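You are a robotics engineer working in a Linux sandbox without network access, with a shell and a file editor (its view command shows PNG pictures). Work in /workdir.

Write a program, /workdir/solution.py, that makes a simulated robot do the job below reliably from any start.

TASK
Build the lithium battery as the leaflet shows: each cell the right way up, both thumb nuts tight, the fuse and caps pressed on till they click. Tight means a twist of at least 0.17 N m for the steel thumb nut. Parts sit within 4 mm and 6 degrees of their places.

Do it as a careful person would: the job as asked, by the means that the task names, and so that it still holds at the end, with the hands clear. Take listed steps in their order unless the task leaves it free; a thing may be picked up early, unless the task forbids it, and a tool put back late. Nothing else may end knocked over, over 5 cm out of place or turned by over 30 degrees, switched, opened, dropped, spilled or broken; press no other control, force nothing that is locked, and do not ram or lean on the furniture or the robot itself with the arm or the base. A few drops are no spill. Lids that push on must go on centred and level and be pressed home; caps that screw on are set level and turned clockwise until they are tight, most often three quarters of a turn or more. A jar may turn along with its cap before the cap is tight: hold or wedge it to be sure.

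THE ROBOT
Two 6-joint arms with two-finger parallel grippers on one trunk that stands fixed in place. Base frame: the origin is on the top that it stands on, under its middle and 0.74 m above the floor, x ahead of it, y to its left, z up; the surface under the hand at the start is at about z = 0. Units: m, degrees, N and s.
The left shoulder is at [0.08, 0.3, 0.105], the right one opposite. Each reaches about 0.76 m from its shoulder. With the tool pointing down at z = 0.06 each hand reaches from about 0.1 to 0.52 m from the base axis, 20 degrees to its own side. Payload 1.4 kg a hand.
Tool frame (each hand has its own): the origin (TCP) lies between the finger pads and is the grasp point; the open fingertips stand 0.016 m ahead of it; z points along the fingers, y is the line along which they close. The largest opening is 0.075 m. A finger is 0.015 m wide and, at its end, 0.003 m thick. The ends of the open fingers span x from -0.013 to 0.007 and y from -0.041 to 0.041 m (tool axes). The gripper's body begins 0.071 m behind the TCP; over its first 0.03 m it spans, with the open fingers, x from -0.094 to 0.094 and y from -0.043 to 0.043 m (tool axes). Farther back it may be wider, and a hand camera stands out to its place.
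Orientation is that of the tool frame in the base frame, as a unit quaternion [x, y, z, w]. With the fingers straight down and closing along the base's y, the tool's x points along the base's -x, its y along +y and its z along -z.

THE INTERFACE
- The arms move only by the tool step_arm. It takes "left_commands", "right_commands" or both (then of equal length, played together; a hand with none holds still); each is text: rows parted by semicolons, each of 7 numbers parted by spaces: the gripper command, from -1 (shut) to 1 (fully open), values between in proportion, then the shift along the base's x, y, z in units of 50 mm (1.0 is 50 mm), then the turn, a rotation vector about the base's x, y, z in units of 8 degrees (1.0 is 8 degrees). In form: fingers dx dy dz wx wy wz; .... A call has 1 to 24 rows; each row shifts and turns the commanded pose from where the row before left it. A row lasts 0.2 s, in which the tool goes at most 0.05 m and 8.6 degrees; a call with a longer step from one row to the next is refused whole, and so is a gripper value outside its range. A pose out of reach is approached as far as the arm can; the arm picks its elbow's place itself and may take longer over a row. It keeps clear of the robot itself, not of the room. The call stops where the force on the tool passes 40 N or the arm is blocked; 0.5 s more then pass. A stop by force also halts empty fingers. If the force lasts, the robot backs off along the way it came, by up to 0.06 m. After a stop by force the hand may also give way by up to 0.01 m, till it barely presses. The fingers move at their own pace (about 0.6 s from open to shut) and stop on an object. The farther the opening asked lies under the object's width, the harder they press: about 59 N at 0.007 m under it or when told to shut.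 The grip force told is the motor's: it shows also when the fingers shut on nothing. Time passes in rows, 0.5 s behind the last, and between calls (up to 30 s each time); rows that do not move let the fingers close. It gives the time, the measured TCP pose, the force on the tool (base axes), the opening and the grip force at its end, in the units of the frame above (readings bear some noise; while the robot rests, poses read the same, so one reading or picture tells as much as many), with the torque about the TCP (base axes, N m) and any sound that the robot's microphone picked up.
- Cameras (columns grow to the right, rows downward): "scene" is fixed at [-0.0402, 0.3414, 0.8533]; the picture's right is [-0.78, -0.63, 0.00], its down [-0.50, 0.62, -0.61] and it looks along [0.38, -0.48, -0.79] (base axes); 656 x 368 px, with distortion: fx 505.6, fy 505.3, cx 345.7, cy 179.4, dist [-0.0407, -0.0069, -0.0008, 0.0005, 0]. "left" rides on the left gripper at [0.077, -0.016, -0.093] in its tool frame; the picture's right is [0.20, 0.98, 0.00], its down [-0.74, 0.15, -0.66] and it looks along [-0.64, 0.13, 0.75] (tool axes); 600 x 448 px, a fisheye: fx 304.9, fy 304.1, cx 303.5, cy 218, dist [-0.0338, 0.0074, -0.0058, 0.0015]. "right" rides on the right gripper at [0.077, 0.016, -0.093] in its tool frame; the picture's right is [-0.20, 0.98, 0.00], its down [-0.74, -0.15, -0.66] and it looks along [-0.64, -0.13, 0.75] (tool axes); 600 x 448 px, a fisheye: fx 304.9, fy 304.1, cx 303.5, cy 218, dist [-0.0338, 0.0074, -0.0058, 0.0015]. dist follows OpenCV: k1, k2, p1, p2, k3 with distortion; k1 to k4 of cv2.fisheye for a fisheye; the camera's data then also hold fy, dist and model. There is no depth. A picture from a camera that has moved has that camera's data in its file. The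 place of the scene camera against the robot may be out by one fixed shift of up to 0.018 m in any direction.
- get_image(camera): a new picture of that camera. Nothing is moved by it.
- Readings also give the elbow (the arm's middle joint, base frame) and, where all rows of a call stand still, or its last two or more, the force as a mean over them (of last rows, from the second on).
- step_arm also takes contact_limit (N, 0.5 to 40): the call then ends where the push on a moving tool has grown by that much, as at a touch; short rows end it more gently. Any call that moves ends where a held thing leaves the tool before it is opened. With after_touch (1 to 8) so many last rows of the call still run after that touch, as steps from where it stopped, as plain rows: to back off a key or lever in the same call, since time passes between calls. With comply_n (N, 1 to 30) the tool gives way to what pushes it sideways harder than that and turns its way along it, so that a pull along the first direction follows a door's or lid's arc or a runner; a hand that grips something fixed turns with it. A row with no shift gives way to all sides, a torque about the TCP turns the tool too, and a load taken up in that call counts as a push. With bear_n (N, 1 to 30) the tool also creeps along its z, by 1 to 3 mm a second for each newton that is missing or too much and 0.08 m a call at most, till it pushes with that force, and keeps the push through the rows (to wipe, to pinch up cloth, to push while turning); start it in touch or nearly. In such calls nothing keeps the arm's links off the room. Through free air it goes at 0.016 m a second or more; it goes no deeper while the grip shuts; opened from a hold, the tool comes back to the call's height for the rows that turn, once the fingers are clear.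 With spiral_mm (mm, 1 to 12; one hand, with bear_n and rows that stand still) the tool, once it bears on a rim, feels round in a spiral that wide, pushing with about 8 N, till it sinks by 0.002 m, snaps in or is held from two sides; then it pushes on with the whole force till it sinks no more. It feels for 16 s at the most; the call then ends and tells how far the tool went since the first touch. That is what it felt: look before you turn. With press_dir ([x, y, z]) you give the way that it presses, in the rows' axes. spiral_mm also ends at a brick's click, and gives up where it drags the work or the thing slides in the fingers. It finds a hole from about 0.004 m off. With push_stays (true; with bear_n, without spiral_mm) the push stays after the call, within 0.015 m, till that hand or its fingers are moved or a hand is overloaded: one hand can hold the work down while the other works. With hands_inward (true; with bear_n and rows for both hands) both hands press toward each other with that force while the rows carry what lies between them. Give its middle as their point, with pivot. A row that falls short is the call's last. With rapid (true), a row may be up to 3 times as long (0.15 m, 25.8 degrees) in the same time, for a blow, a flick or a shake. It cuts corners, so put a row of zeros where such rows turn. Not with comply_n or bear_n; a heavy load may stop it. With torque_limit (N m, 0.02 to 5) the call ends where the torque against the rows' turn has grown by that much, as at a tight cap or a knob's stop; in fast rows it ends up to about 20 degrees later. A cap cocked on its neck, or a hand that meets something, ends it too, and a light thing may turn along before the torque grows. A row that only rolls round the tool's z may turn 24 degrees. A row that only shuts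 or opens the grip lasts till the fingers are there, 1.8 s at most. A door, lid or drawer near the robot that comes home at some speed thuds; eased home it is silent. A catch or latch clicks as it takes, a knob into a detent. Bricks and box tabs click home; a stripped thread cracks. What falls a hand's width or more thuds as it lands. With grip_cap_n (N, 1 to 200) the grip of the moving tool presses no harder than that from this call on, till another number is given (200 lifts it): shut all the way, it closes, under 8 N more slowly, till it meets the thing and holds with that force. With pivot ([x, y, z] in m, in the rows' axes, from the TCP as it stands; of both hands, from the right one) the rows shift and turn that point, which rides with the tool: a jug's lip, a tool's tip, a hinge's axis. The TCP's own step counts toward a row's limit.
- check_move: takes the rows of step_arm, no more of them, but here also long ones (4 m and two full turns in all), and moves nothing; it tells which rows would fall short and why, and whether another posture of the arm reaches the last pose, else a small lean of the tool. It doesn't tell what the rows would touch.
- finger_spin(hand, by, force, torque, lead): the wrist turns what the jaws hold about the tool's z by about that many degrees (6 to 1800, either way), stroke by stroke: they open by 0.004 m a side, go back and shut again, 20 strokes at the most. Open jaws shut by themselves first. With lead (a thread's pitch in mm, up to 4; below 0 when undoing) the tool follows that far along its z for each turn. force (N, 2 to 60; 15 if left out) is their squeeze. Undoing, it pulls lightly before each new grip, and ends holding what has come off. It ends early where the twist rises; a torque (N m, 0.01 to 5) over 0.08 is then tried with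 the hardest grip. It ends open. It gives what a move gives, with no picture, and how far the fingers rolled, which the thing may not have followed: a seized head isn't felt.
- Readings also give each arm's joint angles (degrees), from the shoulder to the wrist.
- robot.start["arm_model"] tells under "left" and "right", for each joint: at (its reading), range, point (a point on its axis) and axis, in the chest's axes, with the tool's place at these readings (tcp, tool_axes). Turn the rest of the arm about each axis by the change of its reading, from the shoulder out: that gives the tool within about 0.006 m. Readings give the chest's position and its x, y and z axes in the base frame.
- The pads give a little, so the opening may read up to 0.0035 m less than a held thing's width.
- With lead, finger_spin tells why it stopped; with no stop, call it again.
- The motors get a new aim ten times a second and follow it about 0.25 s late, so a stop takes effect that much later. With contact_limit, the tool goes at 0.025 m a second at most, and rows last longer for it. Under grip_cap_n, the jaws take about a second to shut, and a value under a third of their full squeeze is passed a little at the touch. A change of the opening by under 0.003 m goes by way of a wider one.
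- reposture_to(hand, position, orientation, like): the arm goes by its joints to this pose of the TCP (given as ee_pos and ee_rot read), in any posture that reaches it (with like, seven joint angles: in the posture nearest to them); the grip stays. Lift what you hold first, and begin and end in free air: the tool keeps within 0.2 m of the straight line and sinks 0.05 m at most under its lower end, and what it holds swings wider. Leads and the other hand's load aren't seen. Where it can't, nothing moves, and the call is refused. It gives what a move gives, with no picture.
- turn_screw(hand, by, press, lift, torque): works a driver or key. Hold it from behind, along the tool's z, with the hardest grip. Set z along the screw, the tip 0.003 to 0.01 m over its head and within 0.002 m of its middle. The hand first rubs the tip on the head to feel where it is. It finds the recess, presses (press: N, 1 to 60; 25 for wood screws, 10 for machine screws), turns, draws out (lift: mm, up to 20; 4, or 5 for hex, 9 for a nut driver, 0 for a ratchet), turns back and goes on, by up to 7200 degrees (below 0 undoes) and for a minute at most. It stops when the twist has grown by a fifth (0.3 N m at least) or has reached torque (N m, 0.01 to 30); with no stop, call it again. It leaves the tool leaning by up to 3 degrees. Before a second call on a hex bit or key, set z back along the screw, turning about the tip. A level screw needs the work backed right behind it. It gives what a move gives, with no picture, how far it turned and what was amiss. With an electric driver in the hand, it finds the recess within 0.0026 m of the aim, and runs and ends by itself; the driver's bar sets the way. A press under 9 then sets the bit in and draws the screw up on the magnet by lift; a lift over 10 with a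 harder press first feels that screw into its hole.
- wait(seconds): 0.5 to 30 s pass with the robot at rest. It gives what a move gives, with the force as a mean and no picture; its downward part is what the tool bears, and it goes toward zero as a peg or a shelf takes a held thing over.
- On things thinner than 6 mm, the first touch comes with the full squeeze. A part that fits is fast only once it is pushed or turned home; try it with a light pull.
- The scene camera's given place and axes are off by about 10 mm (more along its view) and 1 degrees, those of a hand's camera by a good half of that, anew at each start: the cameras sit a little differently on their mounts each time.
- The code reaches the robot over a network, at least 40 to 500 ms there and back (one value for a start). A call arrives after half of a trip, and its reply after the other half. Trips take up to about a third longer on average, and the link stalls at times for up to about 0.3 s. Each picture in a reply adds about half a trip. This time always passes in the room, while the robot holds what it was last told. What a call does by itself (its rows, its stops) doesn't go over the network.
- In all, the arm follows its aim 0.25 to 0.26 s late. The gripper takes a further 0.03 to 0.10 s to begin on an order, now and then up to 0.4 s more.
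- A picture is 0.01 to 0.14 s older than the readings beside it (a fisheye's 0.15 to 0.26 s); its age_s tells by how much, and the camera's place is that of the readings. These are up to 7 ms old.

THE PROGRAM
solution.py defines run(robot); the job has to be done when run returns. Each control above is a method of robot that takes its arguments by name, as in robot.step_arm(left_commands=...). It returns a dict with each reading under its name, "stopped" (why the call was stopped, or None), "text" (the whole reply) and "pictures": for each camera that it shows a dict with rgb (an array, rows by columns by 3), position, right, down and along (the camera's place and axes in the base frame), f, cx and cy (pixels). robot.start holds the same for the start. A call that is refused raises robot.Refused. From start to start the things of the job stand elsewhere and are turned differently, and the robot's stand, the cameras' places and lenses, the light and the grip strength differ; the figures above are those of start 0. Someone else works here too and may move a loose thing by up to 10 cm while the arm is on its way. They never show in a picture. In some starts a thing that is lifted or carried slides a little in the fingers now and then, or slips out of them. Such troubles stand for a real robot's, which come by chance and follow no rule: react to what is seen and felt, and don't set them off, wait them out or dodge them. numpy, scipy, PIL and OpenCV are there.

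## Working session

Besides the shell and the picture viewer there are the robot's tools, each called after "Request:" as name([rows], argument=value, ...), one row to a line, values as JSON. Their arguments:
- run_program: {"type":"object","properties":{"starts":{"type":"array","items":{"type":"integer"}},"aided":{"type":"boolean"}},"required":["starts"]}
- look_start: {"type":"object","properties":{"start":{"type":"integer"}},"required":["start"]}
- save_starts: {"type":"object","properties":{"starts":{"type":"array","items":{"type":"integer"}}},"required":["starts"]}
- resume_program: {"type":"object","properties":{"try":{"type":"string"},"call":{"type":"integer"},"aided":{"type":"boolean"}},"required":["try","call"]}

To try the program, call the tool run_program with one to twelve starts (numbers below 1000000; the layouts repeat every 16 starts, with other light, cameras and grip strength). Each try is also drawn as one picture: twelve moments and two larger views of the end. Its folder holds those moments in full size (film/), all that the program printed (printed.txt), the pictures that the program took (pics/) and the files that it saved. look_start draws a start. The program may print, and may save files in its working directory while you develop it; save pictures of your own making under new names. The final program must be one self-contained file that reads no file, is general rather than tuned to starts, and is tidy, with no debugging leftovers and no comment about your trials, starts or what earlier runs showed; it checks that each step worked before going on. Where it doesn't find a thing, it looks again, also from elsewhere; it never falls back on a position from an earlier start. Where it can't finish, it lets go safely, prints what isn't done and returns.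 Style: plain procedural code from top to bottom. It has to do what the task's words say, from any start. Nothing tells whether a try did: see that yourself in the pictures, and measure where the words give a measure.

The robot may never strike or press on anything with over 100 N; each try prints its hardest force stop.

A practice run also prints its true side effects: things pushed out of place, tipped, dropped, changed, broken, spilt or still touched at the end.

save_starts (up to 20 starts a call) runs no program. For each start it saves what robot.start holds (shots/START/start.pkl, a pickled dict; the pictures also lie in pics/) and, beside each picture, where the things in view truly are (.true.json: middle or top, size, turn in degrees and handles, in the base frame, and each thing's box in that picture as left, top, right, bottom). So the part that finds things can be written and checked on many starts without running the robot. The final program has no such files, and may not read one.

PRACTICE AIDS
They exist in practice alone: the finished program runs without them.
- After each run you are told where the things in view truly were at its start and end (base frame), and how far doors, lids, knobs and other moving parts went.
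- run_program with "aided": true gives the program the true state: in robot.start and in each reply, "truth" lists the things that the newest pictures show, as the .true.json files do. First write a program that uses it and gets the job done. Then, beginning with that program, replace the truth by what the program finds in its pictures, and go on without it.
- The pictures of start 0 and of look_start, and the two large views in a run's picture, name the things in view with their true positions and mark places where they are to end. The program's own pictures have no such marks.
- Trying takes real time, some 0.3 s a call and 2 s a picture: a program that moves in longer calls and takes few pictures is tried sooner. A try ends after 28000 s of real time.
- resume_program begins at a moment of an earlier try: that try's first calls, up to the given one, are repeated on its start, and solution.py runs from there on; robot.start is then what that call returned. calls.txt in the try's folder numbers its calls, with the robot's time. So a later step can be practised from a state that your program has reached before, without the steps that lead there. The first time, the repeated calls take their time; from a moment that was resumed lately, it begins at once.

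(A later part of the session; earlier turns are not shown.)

View /workdir/v/a.png

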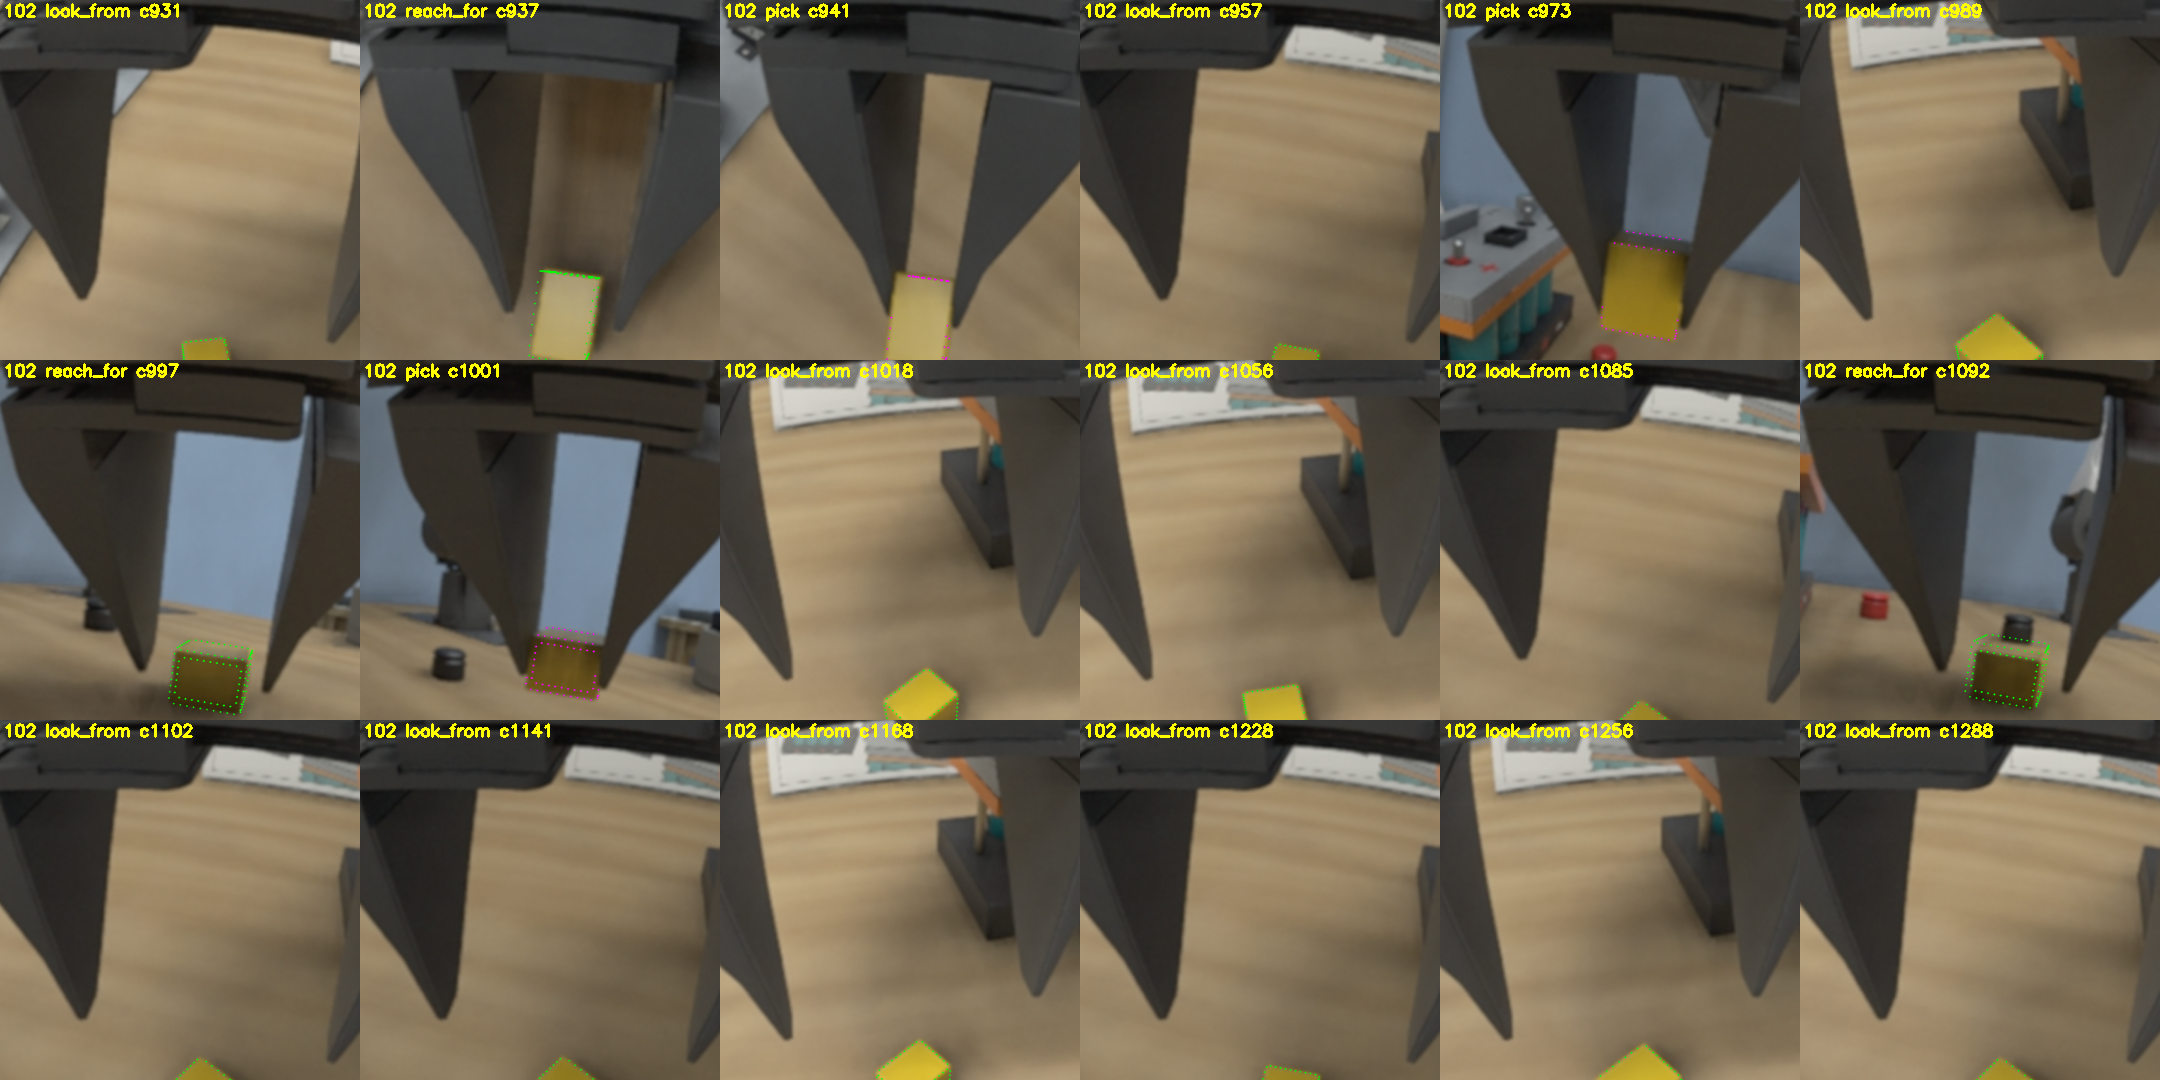

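```bash
cd /workdir; ls; wc -l src/*.py; ls runs | tail -15
```

```text
dev
pics
runs
shots
solution.py
src
start0
v
   134 src/1_geometry.py
   231 src/2_shapes.py
   242 src/3_vision.py
    64 src/4_calib.py
   206 src/5_find.py
   139 src/6_motion.py
   286 src/7_plan.py
   120 src/8_survey.py
   189 src/90_track.py
   281 src/91_handle.py
   120 src/92_nuts.py
   220 src/93_task.py
  2232 total
045_start97
045_start98
045_start99
046_start102
046_start103
046_start104
046_start105
046_start106
046_start107
046_start108
046_start109
046_start110
046_start111
046_start112
046_start113
```

```bash
cd /workdir; cat src/93_task.py; cat src/5_find.py
```

```text
# ---------------------------------------------------------------- when something has gone wrong

def look_closer(robot, part):
    """Finds a part once more from close by, which tells better whether it is one and how it lies."""
    kind, (x, y, _) = part['kind'], middle_of(part['kind'], part['pose'])
    arms = sorted(SIDE, key=lambda arm: norm([x, y] - foot(arm)[:2]))
    for arm, height, yaw in itertools.product(arms, (75, 115), (0, -50, 50)):
        view = look_from(robot, arm, over(arm, x, y, yaw * DEG, height))
        if view is not None and in_view(view, part):
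            forget(part)
            adopt({kind: finds_after_fall(view, kind, around(at(x, y), 20))})
            return


def search(robot, arm, place):
    """Looks for the missing parts, first round a place and then all over the bench. Returns whether all are found."""
    (x, y), middle = place[:2, 3], part_of('holder')['pose'][1, 3]
    close_by = [(own, (x + dx, y + dy, yaw * DEG)) for own in sorted(SIDE, key=lambda own: own != arm)
                for dx, dy, yaw in ((20, 0, 0), (0, -60, -60), (0, 60, 60))]
    for own, station in close_by + [(own, station) for own in STATIONS for station in stations(own, middle)]:
        view = look_from(robot, own, over(own, *station))
        if view is None:
            continue
        for part in review(view, place) if apart(view['tool'], place) < 100 else []:
            forget(part)
        for part in adopt({kind: finds_after_fall(view, kind, BARE_BENCH) for kind in NEEDED if missing(kind)}):
            if part['kind'] in FALLS:
                look_closer(robot, part)
        if not any(map(missing, NEEDED)):
            return True
    return False


def free_hand(robot, arm):
    """Sets what the hand still holds on the bench, or forgets where that is if it has lost it, and draws the hand up."""
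    part = ARMS[arm]['held']
    if holds(arm):
        rise(robot, arm)
        grasp, others = inv(part['in hand']), (obstacles(part), solids_but(part))
        rests = [at(yaw=yaw) for yaw in np.arange(0, PERIOD[part['kind']] + 0.1, np.pi / 4)]
        places = sorted(holdable(part['kind'], alike(part['kind'], part['home'], *free_places(part, rests)), grasp, part['width']),
                        key=lambda pose: access(arm, part['kind'], pose, grasp, part['width'] + PICK_ROOM, 10, *others))
        for pose in (*places[:1], part['home'], *places[1:4]):
            if not holds(arm) or set_down(robot, arm, pose):
                break
    if ARMS[arm]['held'] is not None and not holds(arm):
        ARMS[arm]['held'] = None
        forget(part)
    rise(robot, arm)


def came_out(robot, arm, part):
    """Whether a part that was put into its seat turns up on the bench."""
    lacking = missing(part['kind'])
    NEEDED[part['kind']] += 1
    search(robot, arm, part['pose'])
    turned_up = missing(part['kind']) <= lacking
    NEEDED[part['kind']] -= 1
    if turned_up:
        forget(part)
    return turned_up


# ---------------------------------------------------------------- the job

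def choose(kind, seat):
    """A loose part of this kind and the way to its seat or, where that is awkward, to a better place on the bench."""
    anchor, plumb = part_of(FITS[kind][0]), CLEAR[kind] + 8
    goal = at(*anchor['pose'][:2, 3], anchor['seat'][2, 3], yaw_of(anchor['pose'])) @ seat
    best, chosen = {'cost': np.inf}, None
    parts = sorted((part for part in loose() if part['kind'] == kind and upright(part['pose'])),
                   key=lambda part: -remoteness(part['pose']))
    for part in parts:
        way = best['cost'] > 1.4 and plan(part, [goal], plumb)
        if way and way['cost'] < best['cost']:
            best, chosen = {**way, 'seat': seat @ inv(goal) @ way['end']}, part
    for part in parts:
        way = best['cost'] > 1.7 and part['moves'] < 2 and plan_relay(part, rests_of(part, yaw_of(goal)), [goal], plumb)
        if way and way['cost'] + 0.3 < best['cost']:
            best, chosen = way, part
    return chosen, chosen and best


def next_move(kind, seat):
    """The part to be moved next and its way: one that has fallen over, else one of this kind; or None twice."""
    for part in loose():
        way = not upright(part['pose']) and plan_rescue(part)
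        if way:
            return part, way
    return choose(kind, seat)


def make_way(kind, seat):
    """A neighbour that hinders the next move, and the way to take it aside; or None twice."""
    wanted = [part['pose'] for part in loose() if part['kind'] == kind]
    near = [(min(apart(part['pose'], pose) for pose in wanted + [part_of(FITS[kind][0])['pose'] @ seat]), part)
            for part in loose() if wanted and upright(part['pose']) and part['moves'] < 2]
    everything, hindering = PARTS[:], []
    for _, part in [entry for entry in sorted(near, key=lambda entry: entry[0]) if 0 < entry[0] < 200][:5]:
        forget(part)
        hindering.insert(0, part)
        if next_move(kind, seat)[1]:
            break
    else:
        hindering = []
    PARTS[:] = everything
    return next(((part, way) for part, way in zip(hindering, map(plan_aside, hindering)) if way), (None, None))


def put_in(robot, arm, seat):
    """Puts the held part into a seat. Returns whether it is seen to sit there."""
    part = ARMS[arm]['held']
    anchor = part_of(FITS[part['kind']][0])
    HEARD.clear()
    for _ in range(4):
        if all(step(robot, arm, anchor, seat) for step in (approach, enter, push_home)):
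            return leave(robot, arm, anchor, seat) or not came_out(robot, arm, part)
        if not holds(arm):
            return False
        nudge(robot, arm, tool_of(arm), touching=True)
        rise(robot, arm)
        if not sight_load(look(robot, arm), fresh=True):
            return False
    return False


def move(robot, part, way):
    """Takes a part to its seat or its new place as planned, and clears up if need be. Returns whether it got there."""
    arm = way['arm']
    done = pick(robot, part, way) and (put_in(robot, arm, way['seat']) if 'seat' in way else set_down(robot, arm, way['end']))
    part['moves'] += done
    if not done:
        FAILED.append((part['kind'], arm, way['grasp']))
    if not done or not is_known(part):
        place = tool_of(arm) if ARMS[arm]['held'] else part['pose']
        free_hand(robot, arm)
        if not holds(arm):
            search(robot, arm, place)
    return done


def build_in(robot, kind, seat):
    """Fetches a part of this kind and puts it into a seat, trying again if that goes wrong. Returns whether it is in."""
    FAILED.clear()
    for _ in range(16):
        if any(map(holds, SIDE)):
            return False
        part, way = next_move(kind, seat)
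        if not way and missing(kind) and search(robot, 'right', part_of('holder')['pose']):
            continue
        if not way:
            part, way = make_way(kind, seat)
        if not way:
            return False
        if move(robot, part, way) and 'seat' in way:
            return True
    return False


def make_room(robot):
    """Moves those low parts away from the holder that the growing battery would shut in."""
    for part in [part for part in loose() if (is_small(part) or is_link(part)) and upright(part['pose'])]:
        way = is_known(part) and not any(map(holds, SIDE)) and hemmed_in(part, part['pose']) and plan_aside(part)
        if way:
            move(robot, part, way)


def steps():
    """The leaflet's steps in their order: a name and the seats that are filled in it."""
    wells = [('plus cell' if x in COLUMNS[::2] else 'minus cell', at(x, y, 6)) for x in COLUMNS for y in ROWS]
    wells.sort(key=lambda well: -remoteness(part_of('holder')['pose'] @ well[1]))
    return [('cells', wells),
            ('frame', [('frame', at(z=76))]),
            ('links', [('wide link', at()), ('red link', at(-54)), ('black link', at(54))]),
            ('cover', [('cover', at(z=85))]),
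            ('nuts', [('nut', at(x, 0, 105.7)) for x in RODS]),
            ('fuse', [('fuse', at(0, -20, 14.7))]),
            ('caps', [(kind, at(0, -12, 24.8)) for kind in ('red cap', 'black cap')])]


def build(robot, undone):
    """Works through the steps, striking each off the list once it is done."""
    if not survey(robot):
        print('Not all parts were found.')
        return
    for name, seats in steps():
        if name in ('cells', 'frame', 'cover'):
            make_room(robot)
        for kind, seat in seats:
            if not build_in(robot, kind, seat):
                print(f'A {kind} could not be put in.')
                return
        if name == 'nuts' and not fasten(robot, *[part for part in PARTS if part['kind'] == 'nut']):
            print('The nuts could not be tightened.')
            return
        undone.remove(name)


def finish(robot):
    """Leaves both hands empty and clear of the work."""
    for arm in SIDE:
        free_hand(robot, arm)
        if holds(arm):
            slide(robot, arm, at(z=-tool_of(arm)[2, 3]) @ tool_of(arm), contact_limit=8)
            let_go(robot, arm, PICK_ROOM)
    for arm in SIDE:
        park(robot, arm)


def run(robot):
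    undone = ['cells', 'frame', 'links', 'cover', 'nuts', 'fuse', 'caps']
    begin(robot)
    try:
        build(robot, undone)
    except robot.Refused as refusal:
        print('The robot refused a call:', refusal)
    finish(robot)
    print('Not done: ' + ', '.join(undone) if undone else 'The battery is built.')

# ---------------------------------------------------------------- the parts on the bench

# Every part that has been found: its kind, its pose, and the seat it has been put into, if any.
PARTS = []
NEEDED = {'holder': 1, 'cover': 1, 'frame': 1, 'plus cell': 4, 'minus cell': 4, 'wide link': 1, 'red link': 1,
          'black link': 1, 'fuse': 1, 'red cap': 1, 'nut': 2, 'black cap': 1}
STANDING = np.array([8, 8, 1, 0.4 * DEG, 0.4 * DEG, 8 * DEG])
SURE, VERY_SURE = 0.25, 0.45
FLAT = np.cos(3 * DEG)


def solids_in(parts):
    return [planes for part in parts for planes in solids_of(part['kind'], part['pose'])]


def solids_but(*left_out):
    return solids_in(part for part in PARTS if not any(part is other for other in left_out))


def overlaps(kind, pose, parts):
    """Whether a part in this pose would take up the place of one of these; one that isn't level may rest on another."""
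    for part in parts:
        if min(pose[2, 2], part['pose'][2, 2]) > FLAT:
            taken = gap(SHAPES[part['kind']][0], carry(inv(part['pose']) @ pose, SKINS[kind][0])).min() < -3
        else:
            taken = distance(solids_of(part['kind'], part['pose']), middle_of(kind, pose)[None]) < min(core(kind)[3:5]) / 5
        if taken:
            return True
    return False


def judge(view, kind, pose, others, spread=STANDING, reaches=(6, 4, 2.5, 1.5)):
    """Fits a guess. Returns the pose, how sure it is (0 to 1) and how well the view shows it."""
    fitted, support, _ = fit(view, kind, pose, spread, others, reaches, at(*middle_of(kind, pose)))
    match, shown = colour_match(view, kind, fitted, others)
    return fitted, support * match * (shown > 0.35), (shown > 0.35) * shown ** 2 / norm(eye_of(view) - pose[:3, 3]) ** 2


def credit(view, kind, pose, others):
    """How sure a fitted pose is against other ways of lying, which needs it to leave no edges over."""
    match, shown = colour_match(view, kind, pose, others)
    return agreement(view, kind, pose, others) * np.sqrt(match) * (shown > 0.35)


def verdict(views, kind, pose, others):
    """Fits a guess in the views that show it best. Returns the pose and how sure it is."""
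    best = sorted(views, key=lambda view: -colour_match(view, kind, pose, others)[1] / norm(eye_of(view) - pose[:3, 3]))
    poses, sures, worths = zip(*[judge(view, kind, pose, others) for view in best[:3]])
    return poses[np.argmax(np.multiply(sures, worths))], np.dot(sures, worths) / (sum(worths) + 1e-12)


def standing_finds(views, kind, area, known):
    """Poses of standing parts of this kind other than the known ones, each with how sure it is."""
    turns = [at(), at(yaw=np.pi)][:1 + (PERIOD[kind] > np.pi)]
    return [max((verdict(views, kind, guess @ turned, solids_in(known)) for turned in turns), key=lambda found: found[1])
            for guess in guesses(views, kind, area, NEEDED[kind] + 6) if not overlaps(kind, guess, known)]


def patches(view, kind, area, others):
    """Points just over the bench at which a small patch of a part's main colour is seen that nothing known accounts for."""
    _, _, _, width, _, _, _, colour = core(kind)
    grid = level_grid(*(np.arange(low - 40, high + 40, 2.0) for low, high in area), 10)
    coloured = LIKENESS[COLOURS.index(colour)][colours_at(view, grid)] == 1
    coloured[coloured] = ~hidden(others, eye_of(view), grid[coloured], 1)
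    _, labels, sizes, _ = cv2.connectedComponentsWithStats(cv2.morphologyEx(np.uint8(coloured), cv2.MORPH_OPEN, np.ones((2, 2))))
    small = np.float32((labels > 0) & (sizes[labels, 2:4].max(axis=2) < 2.5 * width))
    merit = cv2.GaussianBlur(small, (0, 0), 0.18 * width) - cv2.GaussianBlur(small, (0, 0), 0.45 * width)
    peaks = (merit >= cv2.dilate(merit, np.ones((11, 11)))) & (merit > 0.12)
    peaks[peaks] = ~hidden(ROOM.values(), eye_of(view), grid[peaks], 4)
    return grid[peaks][np.argsort(-merit[peaks])][:3]


def askew_finds(view, kind, area, others):
    """Poses of a wide, flat part that may rest on something else."""
    starts = [guess @ at(yaw=yaw) for height in (0, 18) for guess in guesses([view], kind, area, 2, height)
              for yaw in (0, np.pi)[:1 + (PERIOD[kind] > np.pi)]]
    fits = [judge(view, kind, start, others, LOOSE * [1, 1, 1, 3, 3, 1], (20, 14, *REACHES)) for start in starts]
    return [pose for pose, sure, _ in fits if pose[2, 2] < FLAT and sure > VERY_SURE]


def fallen_finds(view, kind, area, others):
    """Poses of a part that has fallen over: for each patch of its colour, the best fit of each way of lying."""
    eye, found = eye_of(view), []
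    shifts = [at(*np.multiply(shift, core(kind)[3] / 4.5)) for shift in itertools.product((-1, 0, 1), repeat=2)]
    for patch, (lean, side) in itertools.product(patches(view, kind, area, others), FALLS[kind]):
        rest = at(5 * (lean == 180)) @ lying(kind, lean * DEG, side * DEG)
        x, y, _ = eye + (patch - eye) * (eye[2] - 1.3 * middle_of(kind, rest)[2]) / (eye[2] - patch[2])
        rough = [judge(view, kind, at(x, y, 0, yaw) @ rest, others, reaches=(10, 6)) for yaw in ALL_ROUND]
        rough.sort(key=lambda entry: -entry[1])
        fine = [judge(view, kind, shift @ entry[0], others)[0] for entry in rough[:3] for shift in shifts]
        found.append(max(fine, key=lambda pose: credit(view, kind, pose, others)))
    return found


def in_the_open(view, kind, pose, others):
    """Whether a find has bare bench about it, as a mark on the wall or the leaflet has not."""
    middle = middle_of(kind, pose)
    ring = outline(disc(*middle[:2], norm(carry(pose, HULLS[kind]) - middle, axis=1).max() + 10, 0, 0), middle[2])[:, :3]
    seen = colours_at(view, ring)[0][~hidden(others, eye_of(view), ring, 2)]
    bare = (seen == COLOURS.index('bench')).sum() >= 0.7 * (seen > 0).sum()
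    return bare and distance(ROOM.values(), middle[None]) > 16 and remoteness(pose) > 105


def finds_after_fall(view, kind, area):
    """Poses of a part that may lie in any way, each with how sure it is; one that stands is given the benefit of doubt."""
    others = solids_in(PARTS)
    poses = [pose for pose, sure in standing_finds([view], kind, area, PARTS) if sure > least_sure(kind)]
    poses += (fallen_finds if kind in FALLS else askew_finds)(view, kind, area, others)
    found = [(pose, credit(view, kind, pose, others) + 0.05 * (pose[2, 2] > FLAT)) for pose in poses
             if kind not in SMALL or in_the_open(view, kind, pose, others)]
    return [(pose, sure) for pose, sure in found if sure > 0.35]


def least_sure(kind):
    return VERY_SURE if kind in LANDMARKS else SURE


def missing(kind):
    return NEEDED[kind] - sum(part['kind'] == kind for part in PARTS)


def loose():
    return [part for part in PARTS if part['seat'] is None]


def seated():
    return [part for part in PARTS if part['seat'] is not None]


def is_known(part):
    return any(other is part for other in PARTS)


def forget(part):
    PARTS[:] = [other for other in PARTS if other is not part]


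def adopt(finds):
    """Adds to PARTS the surest of these finds, listed by kind, as far as such parts are missing. Returns the new parts."""
    known = len(PARTS)
    for _, kind, pose in sorted(((sure, kind, pose) for kind in finds for pose, sure in finds[kind]), key=lambda entry: -entry[0]):
        if missing(kind) and not overlaps(kind, pose, PARTS):
            PARTS.append({'kind': kind, 'pose': pose, 'seat': None, 'moves': 0})
    return PARTS[known:]


def find_parts(views, kinds, area):
    adopt({kind: [(pose, sure) for pose, sure in standing_finds(views, kind, area, PARTS) if sure > SURE] for kind in kinds})


def part_of(kind):
    return next(part for part in PARTS if part['kind'] == kind)


def marks_shown(views, pose):
    """Above zero where the holder's red plus marks are seen as this pose expects them, below where they lack."""
    marks = carry(pose, [[[x + dx, -47.5, 13 + dz] for dx in (-3, 0, 3) for dz in (-3, 0, 3)] for x in COLUMNS[::2]])
    votes = 0
    for view in views:
        towards = eye_of(view) - marks.mean(axis=(0, 1))
        facing = -towards @ pose[:3, 1] / norm(towards)
        for mark, seen in zip(marks, colours_at(view, marks)):
            if facing > 0.3 and seen.all() and not hidden(solids_but(part_of('holder')), eye_of(view), mark, 2).any():
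                votes += facing * (1 if (seen == COLOURS.index('red')).sum() > 1 else -1)
    return votes


# ---------------------------------------------------------------- the room

# The wall on the right, the leaflet ahead and the wiring board on the left, as solids.
ROOM = {}
BARE_BENCH = list(BENCH)
LEAFLET_WIDTH, LEAFLET_LEAN, BOARD_HEIGHT = 424, 0.3, 80


def first_run(covered):
    """For each row, the index at which a long covered stretch begins; NaN where there is none."""
    runs = np.lib.stride_tricks.sliding_window_view(covered, 12, axis=1).all(axis=2)
    return np.where(runs.any(axis=1), runs.argmax(axis=1), np.nan)


def map_room(views):
    """Finds where the bare bench ends around the holder. Returns the area in which parts can lie."""
    x, y = part_of('holder')['pose'][:2, 3]
    xs, ys = np.arange(200, 700, 4), y + np.arange(-560, 561, 4)
    grid = level_grid(xs, ys, 0)
    seen = np.array([colours_at(view, grid) for view in views])
    covered = (seen > 0).any(axis=0) & ~(seen == COLOURS.index('bench')).any(axis=0)
    for part in PARTS:
        covered &= gap(SHAPES[part['kind']][0], carry(inv(part['pose']), grid)) > 3
    middle, near = len(ys) // 2, xs < 480
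    wall = y - 4 * np.nanpercentile(first_run(covered[near, middle::-1]), 60)
    board = y + 4 * np.nanmedian(np.append(first_run(covered[near, middle:]), 140))
    feet = 480 + 4 * first_run(covered[~near].T)
    usual = np.nanmedian(feet[np.abs(ys - y) < 150])
    on = (np.abs(feet - usual) < 20) & (ys > wall + 20) & (ys < board - 20)
    counts = np.convolve(on, np.ones(LEAFLET_WIDTH // 4), 'same')
    ends = ys[counts == counts.max()].mean() + np.array([-0.5, 0.5]) * (LEAFLET_WIDTH + 10)
    line_of_foot = np.polyfit(ys[on], feet[on], 1)
    ROOM['leaflet'] = faces([(np.polyval(line_of_foot, end) + dx, end, z) for end in ends
                             for dx, z in ((0, 0), (200, 0), (300 * LEAFLET_LEAN, 300))])
    ROOM['wall'] = np.array([[0, 1, 0, -wall]])
    ROOM['board'] = np.array([[0, -1, 0, board], [0, 0, 1, -BOARD_HEIGHT]])
    return (60, usual + 40), (wall, board)
```

```bash
cd /workdir; cat src/91_handle.py src/90_track.py | cut -c1-200 | head -300
```

```text
# ---------------------------------------------------------------- taking and setting down

def lift(robot, arm, height):
    goal = leaned(arm, at(z=height) @ tool_of(arm))
    if goal is not None:
        slide(robot, arm, goal)


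def rise(robot, arm):
    """Draws the hand and its load straight up until they are above all parts."""
    held = ARMS[arm]['held']
    poses = column(arm, tool_of(arm), ARMS[arm]['opening'], held and (held['kind'], held['in hand']))
    if poses is None:
        lift(robot, arm, 40)
    else:
        follow(robot, arm, [joints_for(arm, pose) for pose in poses + poses[-1:]])


def reach_for(robot, part, way):
    """Brings the open fingers round a part, and forgets the part if it isn't there. Returns whether they are round it."""
    arm, grasp, opening = way['arm'], way['grasp'], way['opening']
    part['pose'], ARMS[arm]['told opening'] = way['start'], opening
    if not take_turn(robot, arm) or not travel(robot, arm, column(arm, part['pose'] @ grasp, opening)[-1]):
        return False
    seen = False
    for height in (32, 4, 0):
        view, before = look(robot, arm), part['pose']
        if height == 32:
            review(view, part['pose'], part)
        if in_view(view, part):
            seen = spot(view, part) or (seen and not height)
            if not seen:
                forget(part)
                return False
        goal = at(z=height) @ part['pose'] @ grasp
        if (apart(before, part['pose']) > 15 or leeway(joints_for(arm, part['pose'] @ grasp)) < 0
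                or clearance(arm, part['pose'] @ grasp, opening, obstacles(part)) < 0):
            return False
        if height and not travel(robot, arm, leaned(arm, goal) if height > 20 else goal):
            return False
    return seen and (settle(robot, arm, goal, 1.0) or miss(tool_of(arm), goal) < 2.5)


def pick(robot, part, way):
    """Takes a part as planned. Returns whether it is in the hand."""
    arm, grasp = way['arm'], way['grasp']
    if not reach_for(robot, part, way):
        return False
    off = untwist(inv(tool_of(arm)) @ part['pose'] @ grasp)
    set_fingers(robot, arm, 0)
    part.update({'in hand': twist(off * [1, 0, 1, 0, 1, 0]) @ inv(grasp), 'width': way['width'], 'home': part['pose']})
    if abs(ARMS[arm]['opening'] + 1.2 - way['width']) > 3.5:
        set_fingers(robot, arm, way['opening'])
        rise(robot, arm)
        forget(part)
        return False
    ARMS[arm]['held'] = part
    rise(robot, arm)
    return holds(arm) and sight_load(look(robot, arm), fresh=True)


def let_go(robot, arm, room):
    """Takes the push off the held part, opens the fingers a little and draws them up."""
    nudge(robot, arm, tool_of(arm), touching=True)
    set_fingers(robot, arm, min(OPEN, ARMS[arm]['opening'] + 1 + room))
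    ARMS[arm]['held'] = None
    lift(robot, arm, 35)


def set_down(robot, arm, pose):
    """Sets the held part on the bench, and forgets it unless it is seen to stay as planned. Returns whether it is let go there."""
    part = ARMS[arm]['held']
    for height in (30, 6):
        if not travel(robot, arm, leaned(arm, at(z=height) @ pose @ inv(part['in hand']))) or not sight_load(look(robot, arm)):
            return False
    goal = pose @ inv(part['in hand'])
    work_down(robot, arm, at(z=5) @ goal, at(z=-2) @ goal, pose[:3, 3], 3)
    part['pose'] = pose
    let_go(robot, arm, PICK_ROOM)
    if not upright(part['home']) or not spot(look(robot, arm), part):
        rise(robot, arm)
        forget(part)
    return True


# ---------------------------------------------------------------- putting a part into its seat

# For each kind: what it sits on, how far above its seat it first meets that, the push (N) that it enters with,
# the radius in which it can slide about on the rim, and how far off it may land and still go in.
FITS = {'plus cell': ('holder', 20, 5.5, 1.5, 2), 'frame': ('holder', 37, 4, 1.5, 2.5), 'red link': ('frame', 9, 3.5, 1.5, 1.7),
        'cover': ('holder', 15, 4, 1.5, 2.5), 'nut': ('holder', 7.3, 3, 1, 1.7), 'fuse': ('cover', 8, 11, 0.6, 1.3),
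        'red cap': ('red link', 12.7, 7, 0, 1.2), 'black cap': ('black link', 12.7, 7, 0, 1.2)}
FITS.update({'minus cell': FITS['plus cell'], 'black link': FITS['red link'], 'wide link': FITS['red link']})
# How high over its seat a part is clear of the battery; the hollow cover comes down over the rods before it meets them.
CLEAR = {kind: entry[1] for kind, entry in FITS.items()} | {'cover': 28}
CLICKING = ('fuse', 'red cap', 'black cap')


def glance(robot, arm, view):
    """Moves the load aside to see the battery that it hides. Returns False if the battery isn't seen where it should be."""
    held, points, count, best = ARMS[arm]['held'], obstacles(ARMS[arm]['held']), 45, None
    for radius in (50, 75, 110):
        for yaw in ALL_ROUND[::2]:
            pose = leaned(arm, at(*carry(turn(z=yaw), [radius, 0, 3])) @ view['tool'])
            if pose is not None and clearance(arm, pose, view['opening'], points, (held['kind'], held['in hand'])) > 6:
                count, best = max((count, best), (stack_in_sight(view, pose), pose), key=lambda entry: entry[0])
        if count > IN_SIGHT:
            break
    if not travel(robot, arm, best):
        return True
    view = look(robot, arm)
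    return sight_load(view) and (sight_stack(view) or count < IN_SIGHT)


def watch(robot, arm, anchor, insist=False):
    """Looks at the held part and, unless it hides that, at what it goes onto. Returns whether all is as it should be."""
    view = look(robot, arm)
    if not sight_load(view):
        return False
    if stack_in_sight(view, view['tool']) < IN_SIGHT or not sight_stack(view):
        return not insist or glance(robot, arm, view)
    top = top_of_stack()
    if anchor is not top:
        pose, support, count = sight(view, anchor, SEATED, reaches=REACHES[-3:])
        if support > 0.45 and count > 20:
            anchor.update(pose=pose, seat=top['seat'] @ inv(top['pose']) @ pose)
    return True


def tool_over(part, anchor, seat, height, aside=(0, 0)):
    """The tool's pose that holds the part so high over its seat, and so far aside."""
    return anchor['pose'] @ seat @ at(*aside, height) @ inv(part['in hand'])


def off_seat(part, anchor, seat):
    return untwist(inv(anchor['pose'] @ seat) @ part['pose'])


def height_over(part, anchor, seat):
    """How high the part's highest corner stands over its place in the seat."""
    return carry(inv(anchor['pose'] @ seat) @ part['pose'], 0.9 * corners(SHAPES[part['kind']][0], 0))[:, 2].max()


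def standing_room(arm, goal):
    """Where the held part can stand on the battery beside its seat with nothing else touching: the tool's poses there."""
    part, top = ARMS[arm]['held'], top_of_stack()
    roof = top['pose'] @ at(z=SHAPES[top['kind']][0][6])
    points = obstacles(part)
    points = points[carry(inv(roof), points)[:, 2] > 2]
    spots = level_grid(np.arange(-84, 85, 7), np.arange(-35, 36, 7), 0).reshape(-1, 3)
    aside = np.abs(spots - carry(inv(roof), goal[:3, 3]))[:, :2]
    spots = carry(roof, spots[np.all((aside > 6.5) & (aside < 20), axis=1)] if is_link(part) else spots)
    rated = []
    for spot in spots:
        tools = [at(*spot - goal[:3, 3] + [0, 0, height]) @ goal @ inv(part['in hand']) for height in (0, 12, 25)]
        if all(leeway(joints_for(arm, tool)) > DEG for tool in tools):
            room = min(clearance(arm, tool, part['width'], points, (part['kind'], part['in hand'])) for tool in tools)
            if room > 3:
                rated.append((min(room, 11) - norm(spot - goal[:3, 3]) / 20, tools[0]))
    return [tool for _, tool in sorted(rated, key=lambda entry: -entry[0])]


def gauge(robot, arm, goal):
    """Stands a low part on the battery for a moment, beside its seat, which shows just how far from the camera it is held."""
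    part, top = ARMS[arm]['held'], top_of_stack()
    part['gauged'] = True
    tool = next((tool for tool in standing_room(arm, goal)[:4] if travel(robot, arm, at(z=7) @ tool)), None)
    if tool is None:
        return True
    work_down(robot, arm, at(z=5) @ tool, tool, (tool @ part['in hand'])[:3, 3], 3.5)
    view = look(robot, arm)
    if not sight_load(view):
        return False
    if sight_stack(view):
        ray = carry(part['pose'], [0, 0, 12]) - eye_of(view)
        shift = ray * (SHAPES[top['kind']][0][6] - (inv(top['pose']) @ part['pose'])[2, 3]) / ray[2]
        if norm(shift) < 10:
            part['in hand'] = inv(view['tool']) @ at(*shift) @ part['pose']
    part['gauged'] = True
    slide(robot, arm, at(z=25) @ tool)
    return True


def needs_gauging(part):
    return (is_small(part) or is_link(part)) and not part['gauged']


def approach(robot, arm, anchor, seat):
    """Brings the held part close over its seat. Returns whether it got there and, as it is held, can go on."""
    part = ARMS[arm]['held']
    above = column(arm, tool_over(part, anchor, seat, 0), ARMS[arm]['opening'], (part['kind'], part['in hand']))
    if above is None or not travel(robot, arm, above[-1]) or not watch(robot, arm, anchor):
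        return False
    if needs_gauging(part) and not gauge(robot, arm, anchor['pose'] @ seat):
        return False
    hover = CLEAR[part['kind']] + 10
    if not travel(robot, arm, leaned(arm, tool_over(part, anchor, seat, hover))) or not watch(robot, arm, anchor, insist=True):
        return False
    over_seat, in_seat = (tool_over(part, anchor, seat, height) for height in (hover, 0))
    if leeway(joints_for(arm, in_seat)) < 0 or clearance(arm, in_seat, part['width'] + RELEASE_ROOM, obstacles(part)) < -1:
        return False
    return miss(tool_of(arm), over_seat) < 15 or travel(robot, arm, leaned(arm, over_seat))


def next_aim(misses, catch):
    """Where the mouth most likely is, against where it is seen to be, after these touchdowns have missed it."""
    grid = level_grid(*[np.arange(-6, 6.1, 0.5)] * 2, 0)[..., :2]
    odds = np.exp(-norm(grid, axis=-1) / 1.5)
    for missed in misses:
        odds *= 1 - 0.7 * np.exp(-(norm(grid - missed, axis=-1) / catch) ** 4)
    return grid.reshape(-1, 2)[cv2.GaussianBlur(odds, (0, 0), catch).argmax()]


def enter(robot, arm, anchor, seat):
    """Feels the held part into the mouth of its seat, trying round about if need be. Returns whether it is in."""
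    part, misses = ARMS[arm]['held'], []
    _, mouth, force, radius, catch = FITS[part['kind']]
    for _ in range(7):
        aside = next_aim(misses, catch)
        if not misses:
            slide(robot, arm, tool_over(part, anchor, seat, mouth + 5), 7)
        for _ in range(4):
            nudge(robot, arm, tool_over(part, anchor, seat, mouth + 3, aside))
            if not watch(robot, arm, anchor) or needs_gauging(part):
                return False
            off = off_seat(part, anchor, seat) - [*aside, mouth + 3, 0, 0, 0]
            if norm(off[:2]) < 0.6 * catch and abs(off[2]) < 2 and norm(off[3:]) < 1.2 * DEG:
                break
        if norm(off[:2]) > 5:
            return False
        work_down(robot, arm, tool_over(part, anchor, seat, mouth + 2, aside), tool_over(part, anchor, seat, mouth - 1, aside),
                  part['pose'][:3, 3], force, radius)
        if not watch(robot, arm, anchor):
            return False
        landed = off_seat(part, anchor, seat)[:2]
        if norm(landed) < 8 and mouth - height_over(part, anchor, seat) > max(1.8, 1.5 * norm(landed) - 2):
            return True
        if needs_gauging(part):
            return False
        misses.append((aside + landed) / 2 if radius > 0.8 else landed)
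        if norm(landed) > 4:
            slide(robot, arm, at(z=mouth + 3 - off_seat(part, anchor, seat)[2]) @ tool_of(arm))
    return False


def push_home(robot, arm, anchor, seat):
    """Works the part down into its seat, until it clicks if it is of that kind. Returns whether it is there."""
    part = ARMS[arm]['held']
    clicks = part['kind'] in CLICKING
    for force in (14, 19, 26) if clicks else (4, 6, 9):
        start = tool_over(part, anchor, seat, max(0, off_seat(part, anchor, seat)[2] - 2))
        work_down(robot, arm, start, tool_over(part, anchor, seat, 0), part['pose'][:3, 3], force)
        if not watch(robot, arm, anchor):
            return False
        if height_over(part, anchor, seat) < 3.5 and (not clicks or any('snap' in sound for sound in HEARD)):
            return True
    return height_over(part, anchor, seat) < 1.3


def sits(view, part):
    """Whether a part is seen in its seat."""
    if not sight_stack(view):
        return False
    if part is top_of_stack():
        return abs(part_of('holder')['pose'][2, 3]) < 5 and part['pose'][2, 2] > np.cos(2.5 * DEG)
    pose, support, _ = sight(view, part, SEATED * [1, 1, 30, 1, 1, 1])
    return support > 0.33 and norm(untwist(inv(part['pose']) @ pose)[:3]) < 6


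def leave(robot, arm, anchor, seat):
    """Lets go of the part in its seat and looks at it, if need be twice. Returns whether it is seen there."""
    part = ARMS[arm]['held']
    unturned = at(*seat[:3, 3])
    part.update(seat=anchor['seat'] @ unturned, pose=anchor['pose'] @ unturned)
    let_go(robot, arm, RELEASE_ROOM)
    if sits(look(robot, arm), part):
        return True
    view = look_from(robot, arm, over(arm, *part['pose'][:2, 3], yaw_of(tool_of(arm) @ DOWN), 190))
    return view is not None and sits(view, part)


# ---------------------------------------------------------------- keeping track of the parts

# How far a part may be from where it is believed to be: on the bench, in its seat, in the fingers, or as seen from
# an arm that is pushed aside.
NEAR = np.array([5, 5, 2, 0.15 * DEG, 0.15 * DEG, 4 * DEG])
SEATED = np.array([0.3, 0.3, 0.03, 0.01 * DEG, 0.01 * DEG, 0.3 * DEG])
GRIPPED = np.array([0.3, 0.3, 0.3, 0.1 * DEG, 0.4 * DEG, 0.5 * DEG])
SLIPPED = np.array([3, 0.3, 3, 0.3 * DEG, 6 * DEG, 3 * DEG])
SHAKEN = np.array([5, 5, 5, 0.3 * DEG, 0.3 * DEG, 0.5 * DEG])
REACHES = (10, 7, 4, 2.5, 1.5)
IN_SIGHT = 110


def is_small(part):
    return part['kind'] in SMALL
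```

```bash
cd /workdir; sed -n 20,189p src/90_track.py
```

```text
def is_link(part):
    return part['kind'].endswith('link')


def riding(part, borne):
    return [(other['kind'], inv(part['pose']) @ other['pose']) for other in borne]


def sight(view, part, spread, axes=None, reaches=REACHES, borne=()):
    """Fits a part, with any parts borne by it, near where it is believed to be.

    Returns its pose, the share of the edges that are found there, and the number of edges in sight.
    """
    others = solids_but(part, *borne)
    fits = [fit(view, part['kind'], part['pose'], spread, others, reaches[first:], axes, riding(part, borne))
            for first in range(0, len(reaches) - 1, 2)]
    return max(fits, key=lambda found: found[1] * found[2])


def top_of_stack():
    """The uppermost of the big parts that are built in."""
    return next(part for kind in LANDMARKS[::-1] for part in seated() if part['kind'] == kind)


def move_stack(top, pose):
    base = pose @ inv(top['seat'])
    for part in seated():
        part['pose'] = base @ part['seat']


def stack_parts():
    """The top of the battery and, while that is the holder, the cells in it."""
    top = top_of_stack()
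    return [top] + [part for part in seated() if part is not top and top['kind'] == 'holder']


def stack_in_sight(view, tool):
    """How many of the battery's edges the camera would see past its load with the tool in this pose."""
    top, *cells = stack_parts()
    held = ARMS[view['arm']]['held']
    others = solids_but(top, held, *cells) + (solids_of(held['kind'], tool @ held['in hand']) if held else [])
    return len(visible_edges({**view, 'tool': tool}, top['kind'], top['pose'], others, riding(top, cells)))


def sight_stack(view):
    """Measures where the battery stands, by its top; it may have been moved. Returns whether it is seen."""
    top, *cells = stack_parts()
    last, sideways = top['pose'], (view['tool'] @ view['mount'])[:3, :2]

    def starts():
        yield [last]
        yield [at(*sideways @ shift) @ last for shift in itertools.product((-6, 0, 6), repeat=2)]
        yield [like(pose, last, np.pi) for pose in guesses([view], top['kind'], around(last, 130), 4, last[2, 3])]

    best, most = last, 0
    for poses in starts():
        to_beat = 1.15 * most
        for start in poses:
            move_stack(top, start)
            spread = SHAKEN if apart(start, last) < 10 else LOOSE
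            pose, support, count = sight(view, top, spread, view['tool'], (20, 14, *REACHES), cells)
            support *= min(1, count / 60) * (1 if apart(pose, last) < 20 or support > 0.5 else 0)
            if support > max(most, to_beat):
                best, most = pose, support
        if most > 0.55:
            break
    seen = most > (0.32 if top['kind'] == 'holder' else 0.42)
    move_stack(top, best if seen else last)
    return seen


def holds(arm):
    """Whether the fingers still have their load between them."""
    return ARMS[arm]['held'] is not None and ARMS[arm]['opening'] > 4


def edges_of(view, part, pose):
    """The visible edges of a part in this pose, their pixels and their normals."""
    edges = visible_edges(view, part['kind'], pose, solids_but(part))
    return (edges, *in_pixels(view, pose, edges))


def learn_load(view, part, pose):
    """Notes how a part sits in the fingers, and just where the picture shows its edges."""
    edges, pixels, normals = edges_of(view, part, pose)
    offsets, clear = nearest_edges(view, pixels, normals, 2.5)
    marks = [values[clear > 0.5] for values in (edges, pixels + offsets[:, None] * normals, normals)]
    part.update({'pose': pose, 'in hand': inv(view['tool']) @ pose, 'marks': marks, 'gauged': False})


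def slid_pose(view, part):
    """The pose that fits best of all those into which a part can slide or swivel between the fingers."""
    axes, others = view['tool'] @ turn(y=-np.arcsin(view['tool'][2, 0])), solids_but(part)
    spread, pitches = (SLIPPED * [1, 1, 1, 1, 0.1, 0.3], [0]) if is_small(part) else (SLIPPED, [0, -14, 14, -28, 28])
    starts = [axes @ twist([x, 0, z, 0, pitch * DEG, 0]) @ inv(axes) @ part['pose']
              for x, z, pitch in itertools.product((0, -6, 6, -12, 12), (0, 6), pitches) if abs(x * pitch) < 100]
    for reaches in ((10, 7, 4), (4, 2.5, 1.5)):
        fits = [fit(view, part['kind'], start, spread, others, reaches, axes) for start in starts]
        starts = [pose for pose, _, _ in sorted(fits, key=lambda found: (0.3 - found[1]) * found[2])[:4]]
    return starts[0]


def telling(view, pose, rival, edges, pixels, normals):
    """How well the picture shows those of a pose's edges that the rival pose would put elsewhere."""
    shifts = project(view, carry(rival, edges[:, :3])) - project(view, carry(pose, edges[:, :3]))
    moved = np.abs((shifts * normals).sum(axis=1)) > 1.5
    return found_edges(*nearest_edges(view, pixels, normals, 1.5))[moved].mean() if moved.sum() > 5 else np.nan


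def sight_load(view, fresh=False):
    """Measures how the held part sits in the fingers, if it is freshly taken or has slid. Returns whether it is there."""
    part = ARMS[view['arm']]['held']
    if not holds(view['arm']):
        return False
    old = part['pose'] = view['tool'] @ part['in hand']
    if fresh:
        old = sight(view, part, GRIPPED, view['tool'])[0]
        learn_load(view, part, old)
        marks = edges_of(view, part, old)
    else:
        bare = ~hidden(solids_but(part), eye_of(view), carry(old, part['marks'][0][:, :3]), 0.8)
        marks = [values[bare] for values in part['marks']]
        if bare.sum() < 10 or found_edges(*nearest_edges(view, *marks[1:], 1.5)).mean() > 0.7:
            return True
    new = slid_pose(view, part)
    before, after = telling(view, old, new, *marks), telling(view, new, old, *edges_of(view, part, new))
    jump = norm(project(view, carry(new, marks[0][:, :3])) - project(view, carry(old, marks[0][:, :3])), axis=1)
    if before < 0.33 and after > before + 0.3 and (fresh or jump.mean() > 2.2):
        learn_load(view, part, new)
    return True


def sight_loose(view, part):
    """Measures where a part is on the bench, near where it is believed to be. Returns how sure that is."""
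    if part['pose'][2, 2] > FLAT:
        part['pose'] = at(z=-part['pose'][2, 3]) @ level(part['pose'])
    middle = middle_of(part['kind'], part['pose'])
    ray = eye_of(view) - middle
    height_known = is_small(part) and ray[2] > 0.4 * norm(ray)
    pose, support, _ = sight(view, part, NEAR * [1, 1, 0.15 if height_known else 1, 1, 1, 1], at(*middle))
    sure = support * np.sqrt(colour_match(view, part['kind'], pose, solids_but(part))[0])
    if sure > least_sure(part['kind']):
        part['pose'] = pose
    return sure


def in_view(view, part):
    return colour_match(view, part['kind'], part['pose'], solids_but(part))[1] > 0.5


def spot(view, part):
    """Measures where a loose part is, or finds it close by if it has been moved. Returns whether it is seen."""
    kind, sure = part['kind'], sight_loose(view, part)
    seen = sure > least_sure(kind)
    if sure < 0.5 and upright(part['pose']):
        others = [other for other in PARTS if other is not part]
        finds = standing_finds([view], kind, around(part['pose'], 25 if seen else 120), others)
        found, surer = max(finds, key=lambda entry: entry[1], default=(None, 0))
        if surer > max(sure + 0.1, 0.4, least_sure(kind)):
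            part['pose'], seen = min(alike(kind, level(found)), key=lambda pose: miss(pose, part['pose'])), True
    return seen


def review(view, place, target=None):
    """Measures anew what stands round a place, but for one part. Returns the parts that are no longer seen there."""
    near = [part for part in loose() if part is not target and apart(part['pose'], place) < 150]
    gone = [part for part in near if in_view(view, part) and not spot(view, part)]
    if apart(top_of_stack()['pose'], place) < 220 and stack_in_sight(view, view['tool']) > 2 * IN_SIGHT:
        sight_stack(view)
    return gone
```

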